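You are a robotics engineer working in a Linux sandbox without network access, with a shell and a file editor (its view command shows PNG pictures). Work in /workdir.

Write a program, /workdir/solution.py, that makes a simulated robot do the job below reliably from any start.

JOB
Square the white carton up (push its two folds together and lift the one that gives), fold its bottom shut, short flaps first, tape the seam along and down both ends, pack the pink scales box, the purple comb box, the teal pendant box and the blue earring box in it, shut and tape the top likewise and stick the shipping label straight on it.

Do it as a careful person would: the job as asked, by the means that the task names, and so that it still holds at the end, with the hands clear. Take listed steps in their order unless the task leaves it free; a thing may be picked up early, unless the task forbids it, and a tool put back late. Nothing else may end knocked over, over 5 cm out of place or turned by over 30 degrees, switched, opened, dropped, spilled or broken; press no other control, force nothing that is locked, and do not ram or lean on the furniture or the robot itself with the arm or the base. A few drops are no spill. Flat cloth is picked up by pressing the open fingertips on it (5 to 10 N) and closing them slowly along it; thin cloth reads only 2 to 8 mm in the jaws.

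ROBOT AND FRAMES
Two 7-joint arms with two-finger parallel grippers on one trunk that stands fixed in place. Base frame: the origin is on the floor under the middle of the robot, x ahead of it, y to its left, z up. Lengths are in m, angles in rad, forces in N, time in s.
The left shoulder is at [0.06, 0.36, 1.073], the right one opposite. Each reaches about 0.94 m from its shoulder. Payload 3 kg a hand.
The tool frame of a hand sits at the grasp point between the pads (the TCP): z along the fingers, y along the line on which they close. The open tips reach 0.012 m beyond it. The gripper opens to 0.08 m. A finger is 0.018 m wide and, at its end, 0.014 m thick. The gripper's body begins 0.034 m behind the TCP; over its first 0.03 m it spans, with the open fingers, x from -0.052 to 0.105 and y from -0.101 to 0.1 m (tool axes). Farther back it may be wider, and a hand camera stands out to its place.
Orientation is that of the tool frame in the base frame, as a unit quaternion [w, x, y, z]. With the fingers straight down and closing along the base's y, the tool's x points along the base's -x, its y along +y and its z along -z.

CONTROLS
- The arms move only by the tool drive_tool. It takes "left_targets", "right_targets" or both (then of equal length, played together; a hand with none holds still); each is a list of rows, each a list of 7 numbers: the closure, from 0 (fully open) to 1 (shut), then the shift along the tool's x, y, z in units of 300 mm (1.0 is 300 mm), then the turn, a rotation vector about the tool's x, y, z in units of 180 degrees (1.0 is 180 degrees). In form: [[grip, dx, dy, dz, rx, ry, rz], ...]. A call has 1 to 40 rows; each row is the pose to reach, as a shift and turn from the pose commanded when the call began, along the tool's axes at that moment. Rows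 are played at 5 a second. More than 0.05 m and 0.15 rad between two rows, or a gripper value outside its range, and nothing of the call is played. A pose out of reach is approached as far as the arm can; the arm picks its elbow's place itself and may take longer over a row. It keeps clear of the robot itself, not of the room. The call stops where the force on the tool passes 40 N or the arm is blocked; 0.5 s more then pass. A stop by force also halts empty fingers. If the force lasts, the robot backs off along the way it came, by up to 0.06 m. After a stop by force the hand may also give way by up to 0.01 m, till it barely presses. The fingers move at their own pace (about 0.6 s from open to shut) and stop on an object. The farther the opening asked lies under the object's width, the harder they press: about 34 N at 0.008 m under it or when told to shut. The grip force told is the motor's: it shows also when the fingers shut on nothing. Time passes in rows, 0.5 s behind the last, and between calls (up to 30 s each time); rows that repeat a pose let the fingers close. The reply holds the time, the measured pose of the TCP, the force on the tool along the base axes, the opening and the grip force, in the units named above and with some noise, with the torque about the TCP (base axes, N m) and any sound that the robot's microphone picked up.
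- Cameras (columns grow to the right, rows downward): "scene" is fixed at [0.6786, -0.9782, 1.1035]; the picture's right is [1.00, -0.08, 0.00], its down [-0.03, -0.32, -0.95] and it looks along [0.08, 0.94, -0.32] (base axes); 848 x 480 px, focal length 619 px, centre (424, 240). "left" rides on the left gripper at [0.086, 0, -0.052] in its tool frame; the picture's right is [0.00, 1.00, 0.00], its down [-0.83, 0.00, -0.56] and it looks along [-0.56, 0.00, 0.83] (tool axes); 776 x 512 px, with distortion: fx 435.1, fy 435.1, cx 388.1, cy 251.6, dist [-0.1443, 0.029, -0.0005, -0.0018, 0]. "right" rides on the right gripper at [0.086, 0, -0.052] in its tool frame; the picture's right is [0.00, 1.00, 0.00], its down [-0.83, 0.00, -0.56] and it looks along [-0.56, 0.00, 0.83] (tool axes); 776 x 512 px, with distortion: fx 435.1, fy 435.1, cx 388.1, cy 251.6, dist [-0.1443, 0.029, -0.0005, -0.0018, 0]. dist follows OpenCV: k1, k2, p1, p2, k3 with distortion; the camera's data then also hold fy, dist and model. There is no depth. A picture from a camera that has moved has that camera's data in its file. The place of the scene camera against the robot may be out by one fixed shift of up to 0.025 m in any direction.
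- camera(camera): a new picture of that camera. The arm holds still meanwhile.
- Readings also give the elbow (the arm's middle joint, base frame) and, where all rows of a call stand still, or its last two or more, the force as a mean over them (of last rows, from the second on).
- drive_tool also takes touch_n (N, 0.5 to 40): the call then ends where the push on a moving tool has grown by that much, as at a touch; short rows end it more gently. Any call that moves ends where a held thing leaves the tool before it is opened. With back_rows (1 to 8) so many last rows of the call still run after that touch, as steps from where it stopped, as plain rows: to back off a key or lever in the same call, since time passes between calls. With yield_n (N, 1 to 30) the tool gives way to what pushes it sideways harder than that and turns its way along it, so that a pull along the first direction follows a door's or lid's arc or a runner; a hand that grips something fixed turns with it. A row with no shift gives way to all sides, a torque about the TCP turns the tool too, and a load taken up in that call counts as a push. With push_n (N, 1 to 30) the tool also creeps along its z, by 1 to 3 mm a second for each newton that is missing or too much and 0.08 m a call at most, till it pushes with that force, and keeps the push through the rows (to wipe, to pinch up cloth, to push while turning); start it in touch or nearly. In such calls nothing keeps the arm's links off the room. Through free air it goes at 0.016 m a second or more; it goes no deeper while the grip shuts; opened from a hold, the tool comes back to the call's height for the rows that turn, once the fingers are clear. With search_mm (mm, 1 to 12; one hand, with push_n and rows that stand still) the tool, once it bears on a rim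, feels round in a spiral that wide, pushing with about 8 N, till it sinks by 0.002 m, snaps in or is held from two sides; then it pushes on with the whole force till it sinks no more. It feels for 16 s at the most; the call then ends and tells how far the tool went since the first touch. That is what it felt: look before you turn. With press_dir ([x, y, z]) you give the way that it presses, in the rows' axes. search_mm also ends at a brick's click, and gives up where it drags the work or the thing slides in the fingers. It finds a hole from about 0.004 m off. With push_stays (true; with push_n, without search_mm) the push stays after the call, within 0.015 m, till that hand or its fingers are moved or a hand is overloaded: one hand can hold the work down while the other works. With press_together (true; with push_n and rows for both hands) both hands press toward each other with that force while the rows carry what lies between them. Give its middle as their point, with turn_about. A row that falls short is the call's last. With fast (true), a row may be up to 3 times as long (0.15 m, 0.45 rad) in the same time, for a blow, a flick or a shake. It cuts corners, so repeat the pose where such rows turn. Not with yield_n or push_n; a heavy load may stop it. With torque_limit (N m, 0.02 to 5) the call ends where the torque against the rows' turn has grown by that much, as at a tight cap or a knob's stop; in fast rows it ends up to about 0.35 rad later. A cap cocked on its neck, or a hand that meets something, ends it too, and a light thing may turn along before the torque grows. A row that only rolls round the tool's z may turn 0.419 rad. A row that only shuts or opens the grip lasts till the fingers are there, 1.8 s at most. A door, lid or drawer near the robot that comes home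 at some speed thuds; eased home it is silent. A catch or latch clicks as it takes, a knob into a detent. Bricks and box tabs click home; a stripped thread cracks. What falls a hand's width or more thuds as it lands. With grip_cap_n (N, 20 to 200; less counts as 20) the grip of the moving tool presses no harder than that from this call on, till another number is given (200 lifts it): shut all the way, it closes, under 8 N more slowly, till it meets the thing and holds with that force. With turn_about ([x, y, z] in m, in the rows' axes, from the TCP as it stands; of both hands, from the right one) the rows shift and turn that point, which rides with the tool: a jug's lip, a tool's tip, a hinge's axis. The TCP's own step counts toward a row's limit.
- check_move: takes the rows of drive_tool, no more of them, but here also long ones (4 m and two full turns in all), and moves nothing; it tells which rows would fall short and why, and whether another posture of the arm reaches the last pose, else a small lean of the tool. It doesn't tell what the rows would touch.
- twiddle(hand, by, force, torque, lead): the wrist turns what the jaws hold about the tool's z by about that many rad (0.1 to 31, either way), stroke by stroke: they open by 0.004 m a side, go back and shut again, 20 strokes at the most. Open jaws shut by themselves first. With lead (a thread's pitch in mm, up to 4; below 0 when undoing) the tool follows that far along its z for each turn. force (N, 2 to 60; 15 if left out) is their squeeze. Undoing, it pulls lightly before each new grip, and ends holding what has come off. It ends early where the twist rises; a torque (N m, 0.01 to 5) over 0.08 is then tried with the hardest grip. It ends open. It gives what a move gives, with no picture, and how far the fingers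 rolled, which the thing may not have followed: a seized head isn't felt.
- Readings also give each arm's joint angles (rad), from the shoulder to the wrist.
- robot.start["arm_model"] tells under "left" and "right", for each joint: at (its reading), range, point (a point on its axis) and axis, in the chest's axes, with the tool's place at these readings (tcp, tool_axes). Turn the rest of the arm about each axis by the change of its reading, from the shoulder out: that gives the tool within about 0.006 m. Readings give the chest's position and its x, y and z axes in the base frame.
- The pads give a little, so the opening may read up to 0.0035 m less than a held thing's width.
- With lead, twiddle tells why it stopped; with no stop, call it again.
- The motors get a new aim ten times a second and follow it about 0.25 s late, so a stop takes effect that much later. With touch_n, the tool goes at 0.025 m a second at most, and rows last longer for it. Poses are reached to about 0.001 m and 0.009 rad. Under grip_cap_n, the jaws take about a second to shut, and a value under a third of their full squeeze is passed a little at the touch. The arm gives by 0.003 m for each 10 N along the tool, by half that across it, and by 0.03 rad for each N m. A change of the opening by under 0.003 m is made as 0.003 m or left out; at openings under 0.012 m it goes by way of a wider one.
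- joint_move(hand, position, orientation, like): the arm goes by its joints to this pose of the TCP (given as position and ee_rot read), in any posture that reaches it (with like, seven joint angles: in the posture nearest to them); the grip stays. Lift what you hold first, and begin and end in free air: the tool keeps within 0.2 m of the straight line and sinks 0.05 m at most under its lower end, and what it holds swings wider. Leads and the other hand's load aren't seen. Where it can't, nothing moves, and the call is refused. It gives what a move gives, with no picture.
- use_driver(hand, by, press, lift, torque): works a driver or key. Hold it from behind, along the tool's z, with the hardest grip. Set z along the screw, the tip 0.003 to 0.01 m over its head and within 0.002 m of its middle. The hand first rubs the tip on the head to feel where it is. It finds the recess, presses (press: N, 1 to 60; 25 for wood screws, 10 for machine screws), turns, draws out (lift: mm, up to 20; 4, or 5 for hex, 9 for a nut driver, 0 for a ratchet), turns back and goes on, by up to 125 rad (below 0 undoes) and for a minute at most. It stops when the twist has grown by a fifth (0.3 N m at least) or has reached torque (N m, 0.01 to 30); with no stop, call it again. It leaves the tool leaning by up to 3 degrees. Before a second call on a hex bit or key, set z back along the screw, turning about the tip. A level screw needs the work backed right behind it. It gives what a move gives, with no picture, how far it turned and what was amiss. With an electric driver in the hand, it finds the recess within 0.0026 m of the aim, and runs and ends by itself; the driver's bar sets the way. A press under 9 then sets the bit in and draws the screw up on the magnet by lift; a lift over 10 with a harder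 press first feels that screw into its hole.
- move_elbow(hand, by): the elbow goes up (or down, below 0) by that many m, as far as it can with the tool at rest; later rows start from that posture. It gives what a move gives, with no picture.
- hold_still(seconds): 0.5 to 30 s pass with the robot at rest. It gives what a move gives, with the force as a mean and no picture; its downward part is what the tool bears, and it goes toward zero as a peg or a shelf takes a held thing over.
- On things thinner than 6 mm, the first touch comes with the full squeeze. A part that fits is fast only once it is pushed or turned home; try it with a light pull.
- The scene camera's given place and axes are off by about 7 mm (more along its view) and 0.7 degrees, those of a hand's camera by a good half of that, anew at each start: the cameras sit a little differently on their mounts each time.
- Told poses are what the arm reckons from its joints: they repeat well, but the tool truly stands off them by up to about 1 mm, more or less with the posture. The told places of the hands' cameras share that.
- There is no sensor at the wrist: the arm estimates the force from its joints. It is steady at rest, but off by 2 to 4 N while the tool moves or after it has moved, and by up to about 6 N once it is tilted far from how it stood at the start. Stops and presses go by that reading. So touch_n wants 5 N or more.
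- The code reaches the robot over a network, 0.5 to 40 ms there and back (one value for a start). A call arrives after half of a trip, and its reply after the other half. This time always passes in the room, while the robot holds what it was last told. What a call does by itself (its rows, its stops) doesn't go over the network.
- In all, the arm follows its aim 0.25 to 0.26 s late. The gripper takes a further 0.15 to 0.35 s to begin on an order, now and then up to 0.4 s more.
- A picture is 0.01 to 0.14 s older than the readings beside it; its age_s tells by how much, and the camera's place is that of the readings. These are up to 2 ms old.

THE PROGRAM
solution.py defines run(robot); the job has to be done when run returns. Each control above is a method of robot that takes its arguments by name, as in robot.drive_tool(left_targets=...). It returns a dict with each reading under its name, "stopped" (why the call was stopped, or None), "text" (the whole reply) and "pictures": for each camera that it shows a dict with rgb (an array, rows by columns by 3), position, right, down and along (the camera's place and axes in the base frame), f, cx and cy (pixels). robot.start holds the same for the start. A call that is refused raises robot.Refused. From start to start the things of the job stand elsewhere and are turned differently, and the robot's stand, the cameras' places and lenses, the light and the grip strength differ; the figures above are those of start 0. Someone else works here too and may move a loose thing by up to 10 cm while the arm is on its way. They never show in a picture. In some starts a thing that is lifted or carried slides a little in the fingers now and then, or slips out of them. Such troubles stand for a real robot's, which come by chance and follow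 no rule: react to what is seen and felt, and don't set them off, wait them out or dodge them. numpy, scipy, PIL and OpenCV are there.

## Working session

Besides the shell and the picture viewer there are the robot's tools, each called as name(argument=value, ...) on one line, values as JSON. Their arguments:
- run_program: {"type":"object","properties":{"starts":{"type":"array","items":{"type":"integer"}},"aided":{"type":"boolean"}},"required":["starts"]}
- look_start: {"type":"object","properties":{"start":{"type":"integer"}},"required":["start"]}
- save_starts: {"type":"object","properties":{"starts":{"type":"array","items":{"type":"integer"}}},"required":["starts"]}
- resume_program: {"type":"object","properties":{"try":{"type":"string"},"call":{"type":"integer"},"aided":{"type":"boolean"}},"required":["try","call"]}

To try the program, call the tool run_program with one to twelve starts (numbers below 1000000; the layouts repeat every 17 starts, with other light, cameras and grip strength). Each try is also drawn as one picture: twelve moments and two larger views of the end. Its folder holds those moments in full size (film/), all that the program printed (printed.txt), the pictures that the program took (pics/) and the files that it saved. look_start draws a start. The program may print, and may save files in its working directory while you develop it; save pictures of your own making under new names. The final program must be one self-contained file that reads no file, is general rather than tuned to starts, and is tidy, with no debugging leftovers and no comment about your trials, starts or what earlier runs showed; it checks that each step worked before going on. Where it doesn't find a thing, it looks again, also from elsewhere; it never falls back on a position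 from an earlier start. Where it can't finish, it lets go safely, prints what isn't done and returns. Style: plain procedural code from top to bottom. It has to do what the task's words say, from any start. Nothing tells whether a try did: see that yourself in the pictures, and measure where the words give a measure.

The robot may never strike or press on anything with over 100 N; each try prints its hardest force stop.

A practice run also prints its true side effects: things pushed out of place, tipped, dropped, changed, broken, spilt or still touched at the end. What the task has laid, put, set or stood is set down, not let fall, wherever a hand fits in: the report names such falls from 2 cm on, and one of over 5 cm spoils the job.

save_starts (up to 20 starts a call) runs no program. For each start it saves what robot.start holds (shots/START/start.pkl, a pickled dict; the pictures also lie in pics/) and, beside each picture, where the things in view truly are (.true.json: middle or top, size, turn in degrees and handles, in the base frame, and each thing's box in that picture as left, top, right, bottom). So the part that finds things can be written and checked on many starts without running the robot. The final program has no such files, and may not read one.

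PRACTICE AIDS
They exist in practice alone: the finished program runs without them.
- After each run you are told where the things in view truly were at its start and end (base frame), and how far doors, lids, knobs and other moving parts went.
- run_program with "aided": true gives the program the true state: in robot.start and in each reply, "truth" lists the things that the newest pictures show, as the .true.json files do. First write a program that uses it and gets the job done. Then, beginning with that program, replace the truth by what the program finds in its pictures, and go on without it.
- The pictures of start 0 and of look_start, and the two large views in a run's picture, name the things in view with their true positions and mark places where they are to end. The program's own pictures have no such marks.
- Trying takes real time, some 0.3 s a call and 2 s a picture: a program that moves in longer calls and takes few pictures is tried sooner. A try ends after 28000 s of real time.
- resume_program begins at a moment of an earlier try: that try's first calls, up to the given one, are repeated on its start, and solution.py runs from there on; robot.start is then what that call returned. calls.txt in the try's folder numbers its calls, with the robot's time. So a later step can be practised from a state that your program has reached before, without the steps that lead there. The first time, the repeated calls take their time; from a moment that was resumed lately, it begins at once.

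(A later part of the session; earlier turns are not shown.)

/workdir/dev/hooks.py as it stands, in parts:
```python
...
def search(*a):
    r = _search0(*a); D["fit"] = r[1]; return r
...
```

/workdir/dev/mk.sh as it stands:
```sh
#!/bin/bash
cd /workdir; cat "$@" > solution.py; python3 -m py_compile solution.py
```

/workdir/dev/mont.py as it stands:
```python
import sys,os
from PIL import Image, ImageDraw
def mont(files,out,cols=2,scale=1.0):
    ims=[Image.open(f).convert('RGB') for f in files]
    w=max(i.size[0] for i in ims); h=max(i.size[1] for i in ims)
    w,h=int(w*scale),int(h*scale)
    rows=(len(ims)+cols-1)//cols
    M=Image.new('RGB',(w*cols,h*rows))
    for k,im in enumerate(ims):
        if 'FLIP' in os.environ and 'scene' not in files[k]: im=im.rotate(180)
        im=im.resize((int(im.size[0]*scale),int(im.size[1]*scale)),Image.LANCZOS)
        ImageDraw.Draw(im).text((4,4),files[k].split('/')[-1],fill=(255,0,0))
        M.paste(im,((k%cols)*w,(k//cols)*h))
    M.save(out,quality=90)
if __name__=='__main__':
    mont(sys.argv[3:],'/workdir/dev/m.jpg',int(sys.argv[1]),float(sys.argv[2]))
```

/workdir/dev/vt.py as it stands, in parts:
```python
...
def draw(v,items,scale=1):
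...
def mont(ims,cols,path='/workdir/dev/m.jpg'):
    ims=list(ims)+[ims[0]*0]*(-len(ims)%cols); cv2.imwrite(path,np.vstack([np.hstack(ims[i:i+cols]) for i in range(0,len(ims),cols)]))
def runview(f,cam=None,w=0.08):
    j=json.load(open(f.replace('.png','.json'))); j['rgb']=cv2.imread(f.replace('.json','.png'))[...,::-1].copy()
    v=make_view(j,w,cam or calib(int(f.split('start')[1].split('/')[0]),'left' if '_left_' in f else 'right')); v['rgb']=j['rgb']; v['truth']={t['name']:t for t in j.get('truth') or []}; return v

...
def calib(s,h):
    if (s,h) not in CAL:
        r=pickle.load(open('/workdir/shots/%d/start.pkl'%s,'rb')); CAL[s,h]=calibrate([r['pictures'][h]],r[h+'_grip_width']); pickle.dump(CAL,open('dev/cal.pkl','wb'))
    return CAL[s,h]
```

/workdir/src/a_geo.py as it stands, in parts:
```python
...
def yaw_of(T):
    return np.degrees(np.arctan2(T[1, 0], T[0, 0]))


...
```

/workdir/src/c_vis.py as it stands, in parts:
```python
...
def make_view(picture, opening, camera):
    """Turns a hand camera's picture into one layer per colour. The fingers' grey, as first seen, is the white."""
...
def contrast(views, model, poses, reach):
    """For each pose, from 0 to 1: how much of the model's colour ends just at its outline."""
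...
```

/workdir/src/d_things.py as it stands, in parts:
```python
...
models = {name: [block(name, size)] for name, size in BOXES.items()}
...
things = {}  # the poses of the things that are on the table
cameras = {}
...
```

```bash
cd /workdir && cat src/g_tape.py src/h_run.py src/mk.sh dev/hooks.py dev/show.sh
```

```text
# ---------------------------------------------------------------- taping

GRIP = pose([-0.05, -0.0165, 0], axes(0, -7))  # the right tool in the gun's frame; the camera backs the handle
ROLLER = pose([0.1425, -0.0515, 0])
GUN_WAITS = placed(0.66, -0.4, 0.98, -80)
END = 0.1235  # from the carton's middle to an end wall


def take_gun():
    """Grasps the tape gun and lifts it."""
    grip(right=0.05, grip_cap_n=200)
    locate("gun", "right")
    for _ in range(5):
        if hover("gun", "right", raised(things["gun"] @ pose(0.05 * X) @ GRIP, 0.12), 0.9):
            before = things["gun"]
            if not hover("gun", "right", raised(before @ GRIP, 0.055), 0.82):
                continue
            things["gun"] = before
            if not move(right=before @ GRIP, step=0.005, rest=2, touch_n=8):
                grip(right=0)
                if abs(width("right") - 0.022) < 0.004:
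                    move(right=raised(before @ GRIP, 0.15), step=0.02, rest=2)
                    return
                grip(right=0.05)
            locate("gun", "right")
    raise Trouble("the tape gun could not be grasped")


def put_gun_back():
    G = things["gun"] @ GRIP
    move(right=raised(G, 0.1), step=0.02, turn=0.06)
    move(right=raised(G, 0.025), step=0.015, rest=2)
    move(right=raised(G, -0.004), step=0.002, touch_n=5)
    grip(right=0.05)
    move(right=raised(G, 0.2))


def rolling(S, x, z, slant, y=0.0):
    """The right tool's pose with the gun's roller at a point of S, the gun slanting back from upright."""
    return S @ pose([x, y, z], np.column_stack([-Z, X, -Y]) @ rot(Z, slant)) @ inv(ROLLER) @ GRIP


def lay_tape(S):
    """Rolls tape up the far end, along the seam and down the near end, and cuts it. S: the middle of the shut flaps."""
    def on_both_flaps(z):
        return S @ tips([-0.07, 0, z], axes(0, -25), (0.009, 0, 0.012))

    def on_left_flap(y, z):
        return S @ tips([0, y, z], axes(-90, -35), (0.009, 0, 0.012))

    grip(left=0.064)
    travel("left", on_both_flaps(0.09), S[2, 3] + 0.13)
    move(left=on_both_flaps(0.004), step=0.006)
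    move(left=on_both_flaps(-0.003), step=0.002, rest=2)

    move(right=rolling(S, 0.16, 0.02, 0, -0.15), turn=0.08)
    move(right=rolling(S, 0.16, -0.05, 0), rest=2)
    settle("right")
    move(right=rolling(S, 0.14, -0.05, 0), step=0.005)
    move(right=rolling(S, END + 0.004, -0.05, 0), step=0.002, rest=2)
    move(right=rolling(S, END + 0.004, -0.003, 0), step=0.004, rest=2)
    move(right=[rolling(S, *([END - 0.007, -0.002] + 0.011 * heading(a)), a / 6) for a in (20, 40, 60, 75, 90)], rest=2)
    move(right=rolling(S, 0.07, 0.008, 15), step=0.004, rest=2)

    move(left=[on_both_flaps(0.02), pose([0, 0.16, 0.03]) @ on_both_flaps(0.02)], step=0.02)
    grip(left=0.08)
    move(left=[on_left_flap(0.12, 0.06), on_left_flap(0.062, 0.01)])
    move(left=on_left_flap(0.062, -0.008), step=0.002, rest=2)
    move(right=rolling(S, 0, 0.008, 35), step=0.006, rest=2)
    move(right=rolling(S, 0.003 - END, 0.008, 48), step=0.005, rest=2)

    move(right=[rolling(S, x - END, z, 54) for x, z in ((-0.003, 0.007), (-0.008, 0.003), (-0.012, -0.003), (-0.013, -0.008))],
         step=0.002, rest=2)
    move(right=rolling(S, -0.007 - END, -0.008, 56), step=0.002, rest=2)
    move(right=rolling(S, -0.007 - END, -0.06, 56), step=0.004, rest=2)
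    sounds.clear()
    for slant in (45, 40, 35, 30):
        move(right=rolling(S, -0.009 - END, -0.06, slant), step=0.008, rest=3)
        if "snap" in sounds:
            break
    move(right=[rolling(S, -0.05 - END, -0.06, 40), rolling(S, -0.05 - END, 0.05, 20), rolling(S, -0.05 - END, 0.05, 20, -0.2)],
         step=0.01)


def tape_seam(stage):
    shape_carton(stage, things["carton"])
    S = raised(true_up(stage), 0.0535)
    take_gun()
    move(right=GUN_WAITS @ GRIP, step=0.01, turn=0.06)
    lay_tape(S)
    move(right=GUN_WAITS @ GRIP, step=0.03, turn=0.08)
    put_gun_back()
    move(left=raised(aims["left"], 0.1))
    travel("left", S @ pose([-0.06, 0, 0.17], axes()), S[2, 3] + 0.15)
    look("left")
    move(left=pose(0.3 * Y) @ aims["left"])


# ---------------------------------------------------------------- the label

def pinching(L, ahead, z, pitch):
    """The left tool's pose with the jaws one above the other, pointing along L's x and pitch degrees down."""
    return L @ tips([ahead, 0, z], rot(Y, pitch - 90) @ axes(-90))


def peel_label():
    grip(left=0.04)
    locate("label", "left")
    for _ in range(5):
        if hover("label", "left", things["label"] @ pose([-0.01, 0, 0.09], axes()), 0.93):
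            break
    E = things["label"] @ pose(-0.057 * X)
    travel("left", pinching(E, -0.04, 0.12, 45), 0.93)
    move(left=pinching(E, -0.015, 0.03, 45), rest=1)
    look("left")
    move(left=pinching(E, 0.016, 0, 45), step=0.004, rest=2, touch_n=8)
    grip(left=0.02)
    move(left=pinching(E, 0.021, 0.017, 45), step=0.004, rest=2)
    grip(left=0, grip_cap_n=200)
    move(left=[pinching(E, ahead, z, 45) for ahead, z in ((0.025, 0.035), (0.033, 0.06), (0.033, 0.14))], step=0.008, rest=2)
    look("left")


def stick_label():
    shape_carton("shut", things["carton"])
    L = locate_carton() @ pose([0, 0.045, 0.0535])

    def thumb(x, y, z):
        return L @ tips([x, y, z], axes(-90, 55), (-0.009, 0, 0.012))

    peel_label()
    move(left=pinching(L, 0.012, 0.11, 55), step=0.02, rest=3)
    settle("left")
    look("left")
    move(left=[pinching(L, ahead, z, 55) for ahead, z in ((0.012, 0.087), (0.005, 0.075), (-0.006, 0.06), (-0.018, 0.045),
                                                         (-0.027, 0.03), (-0.031, 0.02))], step=0.005, rest=2)
    grip(right=0.05)
    move(right=thumb(0.07, -0.15, 0.1))
    move(right=thumb(0.07, -0.005, 0.02), step=0.02, rest=2)
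    move(right=thumb(0.07, -0.005, -0.005), step=0.003, rest=2)
    grip(left=0.012)
    move(left=[pinching(L, ahead, z, 55) for ahead, z in ((-0.04, 0.018), (-0.06, 0.018), (-0.07, 0.02), (-0.09, 0.06))], step=0.003)
    move(left=pose([0, 0.25, 0.08]) @ aims["left"])
    move(right=thumb(0.07, -0.005, 0.02), step=0.01)
    grip(right=0.024)
    for x in (0.019, -0.019):
        move(right=thumb(x, -0.005, 0.02), step=0.01)
        move(right=thumb(x, -0.005, -0.005), step=0.003, rest=3)
        move(right=thumb(x, -0.005, 0.02), step=0.01)
    move(right=thumb(0, -0.25, 0.12))
    travel("left", L @ pose([-0.02, 0, 0.12], axes()), 1.0)
    look("left")
    move(left=pose(0.3 * Y) @ aims["left"])


# ---------------------------------------------------------------- the job

STEPS = [("find the things", survey),
         ("square the carton up", square_up),
         ("fold the bottom shut", lambda: fold_flaps("standing")),
         ("tape the bottom", lambda: tape_seam("bottom up")),
         ("turn the carton over", turn_over),
         ("pack the boxes", pack_boxes),
         ("fold the top shut", lambda: fold_flaps("open")),
         ("tape the top", lambda: tape_seam("shut")),
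         ("stick the label on", stick_label)]


def run(robot):
    latest.update(robot.start, robot=robot)
    for hand in HANDS:
        aims[hand], jaws[hand] = tool(hand), 0.08
    for number, (_, step) in enumerate(STEPS):
        try:
            step()
        except Trouble as trouble:
            print(f"Stopped because {trouble}. Not done: {', '.join(name for name, _ in STEPS[number:])}.")
            return
    print("The carton is packed, taped and labelled.")
#!/bin/bash
# mk.sh: final build. mk.sh dev [LAST] [extra.py]: with hooks
cd /workdir; cat src/[a-h]_*.py > solution.py
if [ "$1" = dev ]; then cat dev/hooks.py >> solution.py; echo "LAST, SCENE = ${2:-99}, True" >> solution.py; [ -n "$3" ] && cat $3 >> solution.py; fi
python3 -c "import solution" && wc -l solution.py


# ======================= development hooks =======================
import sys, json, pickle, glob, time, traceback
LOG = open("log.txt", "w"); CK = open("ck.pkl", "wb"); D = {"n": 0, "calls": 0, "T": {}, "last": {}}
NAMES = {"pink": "pink scales box", "purple": "purple comb box", "teal": "teal pendant box", "blue": "blue earring box", "gun": "teal tape gun", "label": "shipping label"}
def log(*a): print(*a, file=LOG, flush=True)
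def where():
    f = sys._getframe(2); out = []
    while f and f.f_code.co_name != "run":
        if f.f_code.co_name not in ("ask", "drive", "move", "move_both", "<listcomp>", "<lambda>", "<dictcomp>", "<genexpr>", "_ask", "_see", "_look", "_wrapped"): out.append(f)
        f = f.f_back
    return "/".join(g.f_code.co_name for g in out[:2][::-1]) + ":%d" % (out[0].f_lineno if out else 0)
def carton_text(T):
    c = T.get("white carton")
    return "" if not c else "C%s y%s t%s %s" % (c["centre"], c["yaw"], c["tilt"], " ".join("%s=%d" % ("".join(w[0].upper() if w == "back" else w[0] for w in k.split()[2:4]), round(t["now"])) for k, t in sorted(T.items()) if "now" in t and abs(t["now"]) > 1.5 and k.split()[2:4] not in (["back", "wall"], ["right", "wall"])))
def truth_changes():
    T = D["T"] = {t["name"]: t for t in latest.get("truth") or []}; out = []
    now = {"carton": carton_text(T), **{k: "%s%s y%s t%s" % (k, T[n]["centre"], T[n]["yaw"], T[n]["tilt"]) for k, n in NAMES.items() if n in T}}
    for k, s in now.items():
        if s and D["last"].get(k) != s: out.append(s); D["last"][k] = s
    return "; ".join(out).replace(", ", " ").replace("0.", ".")
_ask0, _see0, _look0 = ask, see, look
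def _ask(control, **a):
    D["calls"] += 1
    try: _ask0(control, **a)
    except Trouble as e: log("REFUSED", where(), e); raise
    ch = truth_changes()
    if control != "camera":
        hs = [h for h in HANDS if h + "_targets" in a] or HANDS
        extra = [l[:140] for l in latest["text"].split("\n") if not l.startswith(("left_", "right_", "chest", "t:", "truth")) and l.strip()]
        extra = ["TOUCH" if "as much as was asked" in l else l for l in extra]
        log("%d t%.0f %s" % (D["calls"], latest["t"], where()), *["%s%s F%s w%.0f" % (h[0], np.round(np.array(latest[h + "_position"]) * 1000).astype(int).tolist(), np.round(force(h)).astype(int).tolist(), width(h) * 1000) for h in hs], *extra)
    if ch: log("     =", ch)
def _see(name, views, radius=0.13):
    t0 = time.process_time(); ok = _see0(name, views, radius); T = things[name]; t = D["T"].get(NAMES.get(name)); err = ""
    if t: err = "err %s %.0f" % (np.round((T[:3, 3] - t["centre"]) * 1000).astype(int), (yaw_of(T) - t["yaw"] + 45) % 90 - 45)
    log("   see", name, ok, "%.2f" % D.get("fit", 0), T[:2, 3].round(4), "%.1f" % yaw_of(T), err, "%.1fs" % (time.process_time() - t0))
    return ok
_search0 = search
def search(*a):
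    r = _search0(*a); D["fit"] = r[1]; return r
def snap(cam, tag=""):
    ask("camera", camera=cam); keep(cam, tag)
def keep(cam, tag):
    D["n"] += 1; p = latest["pictures"][cam]; nm = "v%03d_%s_%s" % (D["n"], cam, tag)
    cv2.imwrite(nm + ".png", p["rgb"][..., ::-1])
    json.dump({**{k: np.asarray(v).tolist() for k, v in p.items() if k != "rgb"}, "truth": latest.get("truth"), "hands": {h: tool(h).tolist() for h in HANDS}, "opening": width(cam) if cam in HANDS else 0, "things": {k: v.tolist() for k, v in things.items()}}, open(nm + ".json", "w"))
    log("   pic", nm)
def _look(hand):
    v = _look0(hand); keep(hand, where().split("/")[-1].split(":")[0]); return v
ask, see, look = _ask, _see, _look
STATE = ("aims", "jaws", "things", "cameras", "models", "solids")
def run(robot):
    latest.update(robot.start, robot=robot); first = 0; t0 = time.time()
    for hand in HANDS: aims[hand], jaws[hand] = tool(hand), 0.08
    if latest["t"] > 0:
        best = None
        for f in sorted(glob.glob("/workdir/runs/*/ck.pkl")):
            with open(f, "rb") as fh:
                while True:
                    try: e = pickle.load(fh)
                    except Exception: break
                    if abs(e["t"] - latest["t"]) < 20 and np.abs(np.array(e["at"]) - [latest[h + "_position"] for h in HANDS]).max() < 0.002 and (best is None or abs(e["t"] - latest["t"]) <= abs(best["t"] - latest["t"])): best = e
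        first = best["step"]; D["calls"] = best["calls"]
        for k in STATE:
            if k in best: globals()[k].update(best[k])
    for number, (name, step) in list(enumerate(STEPS))[first:LAST]:
        pickle.dump({"step": number, "t": latest["t"], "calls": D["calls"], "at": [latest[h + "_position"] for h in HANDS], **{k: globals()[k] for k in STATE}}, CK); CK.flush()
        log("#### STEP %d %s at call %d t%.0f real %.0f" % (number, name, D["calls"], latest["t"], time.time() - t0))
        try:
            if number and SCENE: snap("scene", "step%d" % number)
            step()
        except Trouble as trouble:
            log("TROUBLE", trouble, [(f.name, f.lineno) for f in traceback.extract_tb(trouble.__traceback__)][1:]); log(latest["text"][-400:]); print("TROUBLE", name, trouble)
            snap("scene", "trouble"); snap("left", "trouble"); snap("right", "trouble"); return
    snap("scene", "end"); log("DONE real %.0f" % (time.time() - t0))
#!/bin/bash
# show.sh cols scale glob : log of last run + montage
cd /workdir; d=$(dev/last.sh); echo $d; cut -c1-${W:-200} $d/log.txt | tail -n ${N:-60}; grep -a -A12 Traceback $d/printed.txt | tail -8
[ -n "$3" ] && python3 dev/mont.py $1 $2 $(for g in ${@:3}; do ls $d/$g*.png; done); true
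```

```bash
cd /workdir && src/mk.sh dev && cat dev/last.sh && ls runs | tail -3
```

```text
1087 solution.py
#!/bin/bash
ls -d /workdir/runs/* | sort | tail -1
041_start9
042_start9
043_start9
```

run_program(starts=[9], aided=true)

```text
start 9: the program ran to its end; ended at 93 s after 62 calls; force stops 0; side effects: none; picture: runs/045_start9/film.png
truly, at the start (base frame, m): white carton middle [0.725, -0.065, 0.742], turned -90.0 degrees; pink scales box middle [0.586, 0.123, 0.756], turned 176.0 degrees; white carton inside top [0.68, -0.065, 0.828], turned -90.0 degrees; purple comb box middle [0.718, 0.169, 0.752], turned 80.0 degrees; teal pendant box middle [0.59, 0.364, 0.754], turned -85.0 degrees; blue earring box middle [0.723, 0.354, 0.755], turned 147.0 degrees; shipping label middle [0.83, 0.17, 0.815], turned -90.0 degrees; white carton back bottom flap middle [0.631, -0.235, 0.752], turned to 0.0 degrees (shut 90.0, open 0.0); white carton right bottom flap middle [0.635, -0.27, 0.745], turned to -0.0 degrees (shut 90.0, open 0.0); white carton front bottom flap middle [0.631, -0.065, 0.742], turned to 0.0 degrees (shut 90.0, open 0.0); white carton left bottom flap middle [0.635, -0.03, 0.749], turned to 0.0 degrees (shut 90.0, open 0.0); white carton back wall middle [0.725, -0.235, 0.752], turned to 178.0 degrees (shut 90.0, open 0.0); white carton right wall middle [0.725, -0.271, 0.745], turned to 2.0 degrees (shut 90.0, open 0.0); white carton left wall middle [0.725, -0.03, 0.749], turned to 2.0 degrees (shut 90.0, open 0.0); white carton back top flap middle [0.819, -0.235, 0.752], turned to 0.0 degrees (shut 90.0, open 0.0); white carton right top flap middle [0.815, -0.27, 0.745], turned to -0.0 degrees (shut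 90.0, open 0.0)
truly, at the end (base frame, m): pink scales box middle [0.607, 0.182, 0.756], turned 176.0 degrees; white carton inside top [0.68, -0.065, 0.828], turned -90.0 degrees; purple comb box middle [0.718, 0.169, 0.752], turned 80.0 degrees; teal pendant box middle [0.59, 0.364, 0.754], turned -85.0 degrees; blue earring box middle [0.723, 0.354, 0.755], turned 147.0 degrees; shipping label middle [0.83, 0.17, 0.815], turned -90.0 degrees; white carton left wall middle [0.725, -0.03, 0.749], turned to 2.0 degrees (shut 90.0, open 0.0); white carton left bottom flap middle [0.635, -0.03, 0.749], turned to 0.0 degrees (shut 90.0, open 0.0); white carton left top flap middle [0.815, -0.03, 0.749], turned to 0.0 degrees (shut 90.0, open 0.0); white carton front bottom flap middle [0.631, -0.065, 0.742], turned to 0.0 degrees (shut 90.0, open 0.0); white carton front top flap middle [0.819, -0.065, 0.742], turned to 0.0 degrees (shut 90.0, open 0.0); label feeder middle [0.856, 0.17, 0.777], turned -90.0 degrees; white carton back wall middle [0.725, -0.235, 0.752], turned to 178.0 degrees (shut 90.0, open 0.0); white carton back bottom flap middle [0.631, -0.235, 0.752], turned to 0.0 degrees (shut 90.0, open 0.0); white carton right wall middle [0.725, -0.271, 0.745], turned to 2.0 degrees (shut 90.0, open 0.0); white carton back top flap middle [0.819, -0.235, 0.752], turned to 0.0 degrees (shut 90.0, open 0.0)
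truly, parts that move: white carton back bottom flap turns from 90 (shut) to 0 (open) degrees: 0 at the start, 0 to 0 on the way, 0 at the end; white carton right bottom flap turns from 90 (shut) to 0 (open) degrees: -0 at the start, -0 to -0 on the way, -0 at the end; white carton front bottom flap turns from 90 (shut) to 0 (open) degrees: 0 at the start, 0 to 0 on the way, 0 at the end; white carton left bottom flap turns from 90 (shut) to 0 (open) degrees: 0 at the start, 0 to 0 on the way, 0 at the end; white carton back wall turns from 90 (shut) to 0 (open) degrees: 178 at the start, 178 to 178 on the way, 178 at the end; white carton right wall turns from 90 (shut) to 0 (open) degrees: 2 at the start, 2 to 2 on the way, 2 at the end; white carton left wall turns from 90 (shut) to 0 (open) degrees: 2 at the start, 2 to 2 on the way, 2 at the end; white carton back top flap turns from 90 (shut) to 0 (open) degrees: 0 at the start, 0 to 0 on the way, 0 at the end
TROUBLE square the carton up the flat carton could not be laid out
```

```bash
cd /workdir && N=150 W=200 dev/show.sh 4 0.5 v0
```

```text
/workdir/runs/045_start9
#### STEP 0 find the things at call 0 t0 real 0
1 t3 survey:428 l[550, 300, 1080] F[0, 0, 0] w80 r[550, -500, 1080] F[1, 0, 2] w80 left joints allow a turn about the tool's z of: [3.84, -1.92] right joints allow a turn about the tool's z of: [2.269
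     = C[.725 -.065 .742] y-9.0 t0 ; pink[.586 .123 .756] y176.0 t0; purple[.718 .169 .752] y8.0 t0; teal[.59 .364 .754] y-85.0 t0; blue[.723 .354 .755] y147.0 t0; gun[.733 -.476 .769] y2.0 t0; label[
4 t5 survey:428 l[620, 120, 1080] F[0, 1, 0] w80 r[620, -260, 1080] F[1, 0, 2] w80 left joints allow a turn about the tool's z of: [4.189, -1.571] right joints allow a turn about the tool's z of: [1.7
     = C[.725 -.065 .742] y-9.0 t0 lw=2
   see carton True 0.83 [ 0.7266 -0.1521] 0.4  0.8s
   see gun True 0.89 [ 0.735  -0.4755] 2.2  1.2s
   see label False 0.44 [0.8  0.15] 0.0 err [-30 -20   0] 0 2.8s
7 t13 locate/travel:176 l[740, 150, 1050] F[0, 0, 0] w80 left joints allow a turn about the tool's z of: [4.189, -1.92]
   pic v001_left_locate
   see label True 0.45 [0.8333 0.1707] 0.0 err [3 1 0] 0 0.6s
   see pink True 0.86 [0.5865 0.1227] -4.0 err [1 0 0] 0 0.5s
   see purple True 1.00 [0.7197 0.1669] 79.3 err [ 2 -2  0] -1 0.4s
   see teal True 1.00 [0.5921 0.3631] -85.9 err [ 2 -1  0] -1 0.4s
   see blue True 0.83 [0.7248 0.3545] -32.3 err [2 0 0] 1 0.4s
#### STEP 1 square the carton up at call 8 t13 real 17
   pic v002_scene_step1
10 t17 drag_box/grip:162 l[740, 150, 1050] F[0, 0, 0] w20 left joints allow a turn about the tool's z of: [4.189, -1.92]
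11 t19 hover/travel:176 l[586, 123, 824] F[0, 1, -1] w20 left joints allow a turn about the tool's z of: [4.712, -2.269]
   pic v003_left_hover
   see pink True 0.99 [0.5867 0.1238] -4.0 err [1 1 0] 0 0.3s
13 t21 clear_boxes/drag_box:553 l[587, 124, 794] F[1, 0, 1] w20 left joints allow a turn about the tool's z of: [4.712, -2.269]
14 t23 clear_boxes/drag_box:554 l[586, 124, 784] F[-3, 1, 6] w20 left joints allow a turn about the tool's z of: [4.712, -2.269] TOUCH
15 t27 clear_boxes/drag_box:556 l[607, 184, 784] F[0, 1, 5] w20 left joints allow a turn about the tool's z of: [4.712, -2.443]
     = pink[.607 .182 .756] y176.0 t0
16 t28 clear_boxes/drag_box:558 l[607, 185, 832] F[0, 1, 0] w20 left joints allow a turn about the tool's z of: [4.538, -2.443]
17 t30 locate/travel:176 l[587, 185, 980] F[1, 0, 1] w20 left joints allow a turn about the tool's z of: [4.014, -1.745]
   pic v004_left_locate
   see pink True 1.00 [0.6081 0.182 ] -4.3 err [1 0 0] -0 0.2s
19 t31 lay_out/grip:162 l[587, 184, 980] F[1, 0, 1] w50 r[620, -260, 1080] F[1, 0, 2] w50 left joints allow a turn about the tool's z of: [4.014, -1.745] right joints allow a turn about the tool's z o
20 t35 lay_out/travel:176 l[726, 8, 823] F[1, 0, 0] w50 left joints allow a turn about the tool's z of: [6.109, -0.175]
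21 t36 travel/settle:170 l[727, 7, 825] F[1, 0, 0] w50 left joints allow a turn about the tool's z of: [6.109, -0.175]
22 t41 lay_out/travel:176 r[727, -311, 826] F[-1, -1, 0] w50 right joints allow a turn about the tool's z of: [0.873, -5.76]
   pic v005_left_lay_out
   pic v006_right_lay_out
   see carton False 0.26 [ 0.7266 -0.1521] 0.4  0.6s
25 t43 square_up/lay_out:664 l[726, 7, 1021] F[1, 1, 2] w50 r[727, -311, 1021] F[0, -1, 1] w50 left joints allow a turn about the tool's z of: [5.934, 0.0] right joints allow a turn about the tool's z
   pic v007_left_lay_out
   pic v008_right_lay_out
   see carton False 0.38 [ 0.7266 -0.1521] 0.4  0.5s
28 t48 locate/travel:176 r[707, -152, 1080] F[-1, 0, 0] w50 right joints allow a turn about the tool's z of: [0.175, -4.363]
   pic v009_right_locate
   see carton True 0.83 [ 0.7245 -0.1544] 1.3  0.3s
30 t50 lay_out/grip:162 l[726, 7, 1021] F[0, 1, 0] w50 r[707, -152, 1080] F[-1, 0, 0] w50 left joints allow a turn about the tool's z of: [5.934, 0.0] right joints allow a turn about the tool's z of: 
31 t52 lay_out/travel:176 l[721, 4, 824] F[-1, 1, 0] w50 left joints allow a turn about the tool's z of: [6.109, -0.175]
32 t56 lay_out/travel:176 r[728, -314, 826] F[0, 0, 1] w50 right joints allow a turn about the tool's z of: [0.873, -5.76]
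   pic v010_left_lay_out
   pic v011_right_lay_out
   see carton False 0.28 [ 0.7245 -0.1544] 1.3  0.6s
35 t58 square_up/lay_out:664 l[721, 5, 1021] F[0, 0, 0] w50 r[728, -313, 1020] F[0, 0, 2] w50 left joints allow a turn about the tool's z of: [5.934, 0.0] right joints allow a turn about the tool's z 
   pic v012_left_lay_out
   pic v013_right_lay_out
   see carton False 0.38 [ 0.7245 -0.1544] 1.3  0.5s
38 t63 locate/travel:176 r[705, -155, 1080] F[0, 0, 2] w50 right joints allow a turn about the tool's z of: [0.0, -4.363]
   pic v014_right_locate
   see carton True 0.84 [ 0.724  -0.1543] 1.3  0.3s
40 t65 lay_out/grip:162 l[721, 5, 1020] F[0, 0, 1] w50 r[705, -155, 1080] F[1, 0, 2] w50 left joints allow a turn about the tool's z of: [5.934, 0.0] right joints allow a turn about the tool's z of: [
41 t67 lay_out/travel:176 l[721, 5, 824] F[-1, 1, 0] w50 left joints allow a turn about the tool's z of: [6.109, -0.175]
42 t71 lay_out/travel:176 r[728, -313, 826] F[0, 0, 1] w50 right joints allow a turn about the tool's z of: [0.873, -5.76]
   pic v015_left_lay_out
   pic v016_right_lay_out
   see carton False 0.28 [ 0.724  -0.1543] 1.3  0.6s
45 t73 square_up/lay_out:664 l[721, 6, 1021] F[1, 1, 0] w50 r[727, -313, 1020] F[0, -2, 1] w50 left joints allow a turn about the tool's z of: [5.934, 0.0] right joints allow a turn about the tool's z
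   pic v017_left_lay_out
   pic v018_right_lay_out
   see carton False 0.38 [ 0.724  -0.1543] 1.3  0.6s
48 t78 locate/travel:176 r[704, -154, 1080] F[0, 0, 2] w50 right joints allow a turn about the tool's z of: [0.175, -4.363]
   pic v019_right_locate
   see carton True 0.84 [ 0.7242 -0.1544] 1.3  0.3s
50 t79 lay_out/grip:162 l[721, 5, 1020] F[0, 0, 0] w50 r[704, -154, 1080] F[0, 0, 2] w50 left joints allow a turn about the tool's z of: [5.934, 0.0] right joints allow a turn about the tool's z of: [
51 t81 lay_out/travel:176 l[721, 4, 824] F[0, 1, 0] w50 left joints allow a turn about the tool's z of: [6.109, -0.175]
52 t85 lay_out/travel:176 r[728, -314, 826] F[-1, 1, 2] w50 right joints allow a turn about the tool's z of: [0.873, -5.76]
   pic v020_left_lay_out
   pic v021_right_lay_out
   see carton False 0.28 [ 0.7242 -0.1544] 1.3  0.7s
55 t88 square_up/lay_out:664 l[720, 5, 1021] F[1, 1, 0] w50 r[728, -313, 1021] F[0, 0, 2] w50 left joints allow a turn about the tool's z of: [5.934, 0.0] right joints allow a turn about the tool's z 
   pic v022_left_lay_out
   pic v023_right_lay_out
   see carton False 0.38 [ 0.7242 -0.1544] 1.3  0.6s
58 t92 locate/travel:176 r[704, -154, 1080] F[1, -1, 2] w50 right joints allow a turn about the tool's z of: [0.0, -4.363]
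   pic v024_right_locate
   see carton True 0.84 [ 0.7242 -0.1543] 1.3  0.3s
TROUBLE the flat carton could not be laid out [('square_up', 718), ('lay_out', 667)]
taken
   pic v025_scene_trouble
   pic v026_left_trouble
   pic v027_right_trouble
```

```bash
cd /workdir && d=runs/045_start9; python3 dev/mont.py 3 0.7 $d/v001* $d/v005*png $d/v006*png $d/v007*png $d/v008*png $d/v009*png 2>&1 | tail -1; python3 dev/mont.py 3 0.7 $d/v001*png $d/v005*png $d/v006*png $d/v007*png $d/v008*png $d/v009*png; cat dev/vt.py
```

```text
PIL.UnidentifiedImageError: cannot identify image file 'runs/045_start9/v001_left_locate.json'
import sys,pickle,json,glob,time; sys.path.insert(0,'/workdir/dev')
for f in ('a_geo','c_vis'): exec(open('/workdir/src/%s.py'%f).read())
import os; os.chdir('/workdir')
from col import truthof
np.set_printoptions(suppress=True,precision=4,linewidth=200)
def tool_of(r,h):
    w,x,y,z=r[h+'_ee_rot']; return pose(r[h+'_position'],Rotation.from_quat([x,y,z,w]).as_matrix())
def shot(s,h,cam=None):
    r=pickle.load(open('/workdir/shots/%d/start.pkl'%s,'rb')); p=r['pictures'][h]
    v=make_view(p,r[h+'_grip_width'],cam or calib(s,h)); v['rgb']=p['rgb']; return v
def draw(v,items,scale=1):
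    im=cv2.resize(v['rgb'][...,::-1],None,fx=scale,fy=scale,interpolation=cv2.INTER_CUBIC)
    for model,T in items:
        eye=apply(inv(T),v['eye'][:3,3])
        for c,P,a,b in model:
            rim=(((eye-P)*a).sum(1)>0)!=(((eye-P)*b).sum(1)>0)
            for u,w in zip(*project(v,apply(T,P[rim]))):
                if np.isfinite(u): cv2.circle(im,(int((u+.5)*scale),int((w+.5)*scale)),1,(0,0,255),-1)
    return im
def mont(ims,cols,path='/workdir/dev/m.jpg'):
    ims=list(ims)+[ims[0]*0]*(-len(ims)%cols); cv2.imwrite(path,np.vstack([np.hstack(ims[i:i+cols]) for i in range(0,len(ims),cols)]))
def runview(f,cam=None,w=0.08):
    j=json.load(open(f.replace('.png','.json'))); j['rgb']=cv2.imread(f.replace('.json','.png'))[...,::-1].copy()
    v=make_view(j,w,cam or calib(int(f.split('start')[1].split('/')[0]),'left' if '_left_' in f else 'right')); v['rgb']=j['rgb']; v['truth']={t['name']:t for t in j.get('truth') or []}; return v

CAL=pickle.load(open('dev/cal.pkl','rb')) if os.path.exists('dev/cal.pkl') else {}
def calib(s,h):
    if (s,h) not in CAL:
        r=pickle.load(open('/workdir/shots/%d/start.pkl'%s,'rb')); CAL[s,h]=calibrate([r['pictures'][h]],r[h+'_grip_width']); pickle.dump(CAL,open('dev/cal.pkl','wb'))
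    return CAL[s,h]
```

View /workdir/dev/m.jpg

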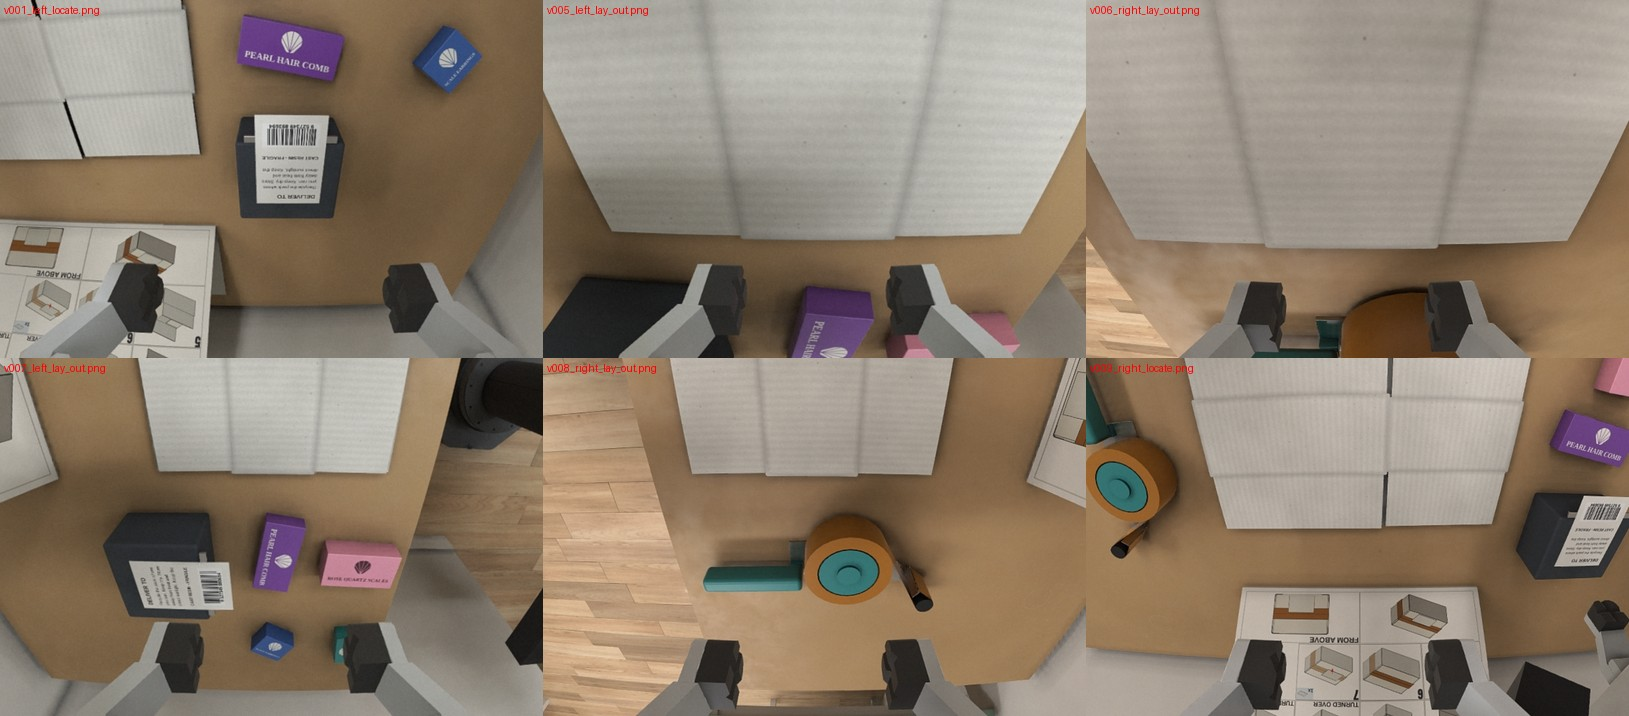

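```bash
cd /workdir && python3 - <<'E'
import re
s=open('dev/hooks.py').read()
s=s.replace('("left_", "right_", "chest", "t:", "truth"))','("left_", "right_", "chest", "t:", "truth", "left joints", "right joints"))')
s=s.replace('''for k, v in things.items()}}, open''','''for k, v in things.items()}, "camera": {k: np.asarray(v).tolist() for k, v in cameras.get(cam, {}).items()}}, open''')
s=s.replace('.replace(", ", " ").replace("0.", ".")','.replace(", ", " ").replace(" 0.", " .").replace("[0.", "[.").replace("-0.", "-.")')
open('dev/hooks.py','w').write(s)
s=open('dev/vt.py').read()
s=s.replace("for f in ('a_geo','c_vis')","for f in ('a_geo','b_move','c_vis','d_things','e_boxes','f_carton','g_tape')")
s=s.replace("    v=make_view(j,w,cam or calib(","    w=j.get('opening',w)\n    if j.get('camera') and cam is None: cam={k:np.array(x) for k,x in j['camera'].items()}\n    v=make_view(j,w,cam or calib(")
s=s.replace("v['rgb']=j['rgb']; v['truth']","v['rgb']=j['rgb']; v['things']={k:np.array(x) for k,x in j.get('things',{}).items()}; v['hands']={k:np.array(x) for k,x in j.get('hands',{}).items()}; v['truth']")
s+='''
def layer(v,k): return cv2.cvtColor(np.uint8(np.nan_to_num(v[k],nan=.5).clip(0,1)*255),cv2.COLOR_GRAY2BGR)
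def rv(run,n): return runview(glob.glob('/workdir/runs/%03d_*/v%03d_*.png'%(run,n))[0]) if isinstance(run,int) else runview(glob.glob('/workdir/runs/%s*/v%03d_*.png'%(run,n))[0])
'''
open('dev/vt.py','w').write(s)
E
cd dev && cat > t1.py <<'E'
from vt import *
v=rv(45,1)
T,f=search([v],models['label'],np.array([.8,.15,.815]),.13,np.arange(-60,60,9),.008); print(T[:3,3],yaw_of(T),f)
for p in models['label']: print(p[0],contrast([v],[p],T[None],0.002))
mont([draw(v,[(models['label'],T)],2)[200:760,500:1200],cv2.resize(layer(v,'white'),None,fx=2,fy=2)[200:760,500:1200],cv2.resize(layer(v,'black'),None,fx=2,fy=2)[200:760,500:1200]],3)
print([t for k,t in v['truth'].items() if 'label' in k])
E
python3 t1.py
```

```text
[0.8333 0.1707 0.815 ] 0.019280585735037045 0.4529590998564575
white [0.4788]
black [0.3583]
[{'name': 'shipping label', 'centre': [0.83, 0.17, 0.815], 'size': [0.076, 0.114, 0.0], 'yaw': -90.0, 'tilt': 0, 'foot_top_z': [0.814, 0.816]}, {'name': 'label feeder', 'centre': [0.856, 0.17, 0.777], 'size': [0.12, 0.118, 0.075], 'yaw': -90.0, 'tilt': 0, 'foot_top_z': [0.74, 0.815]}]
```

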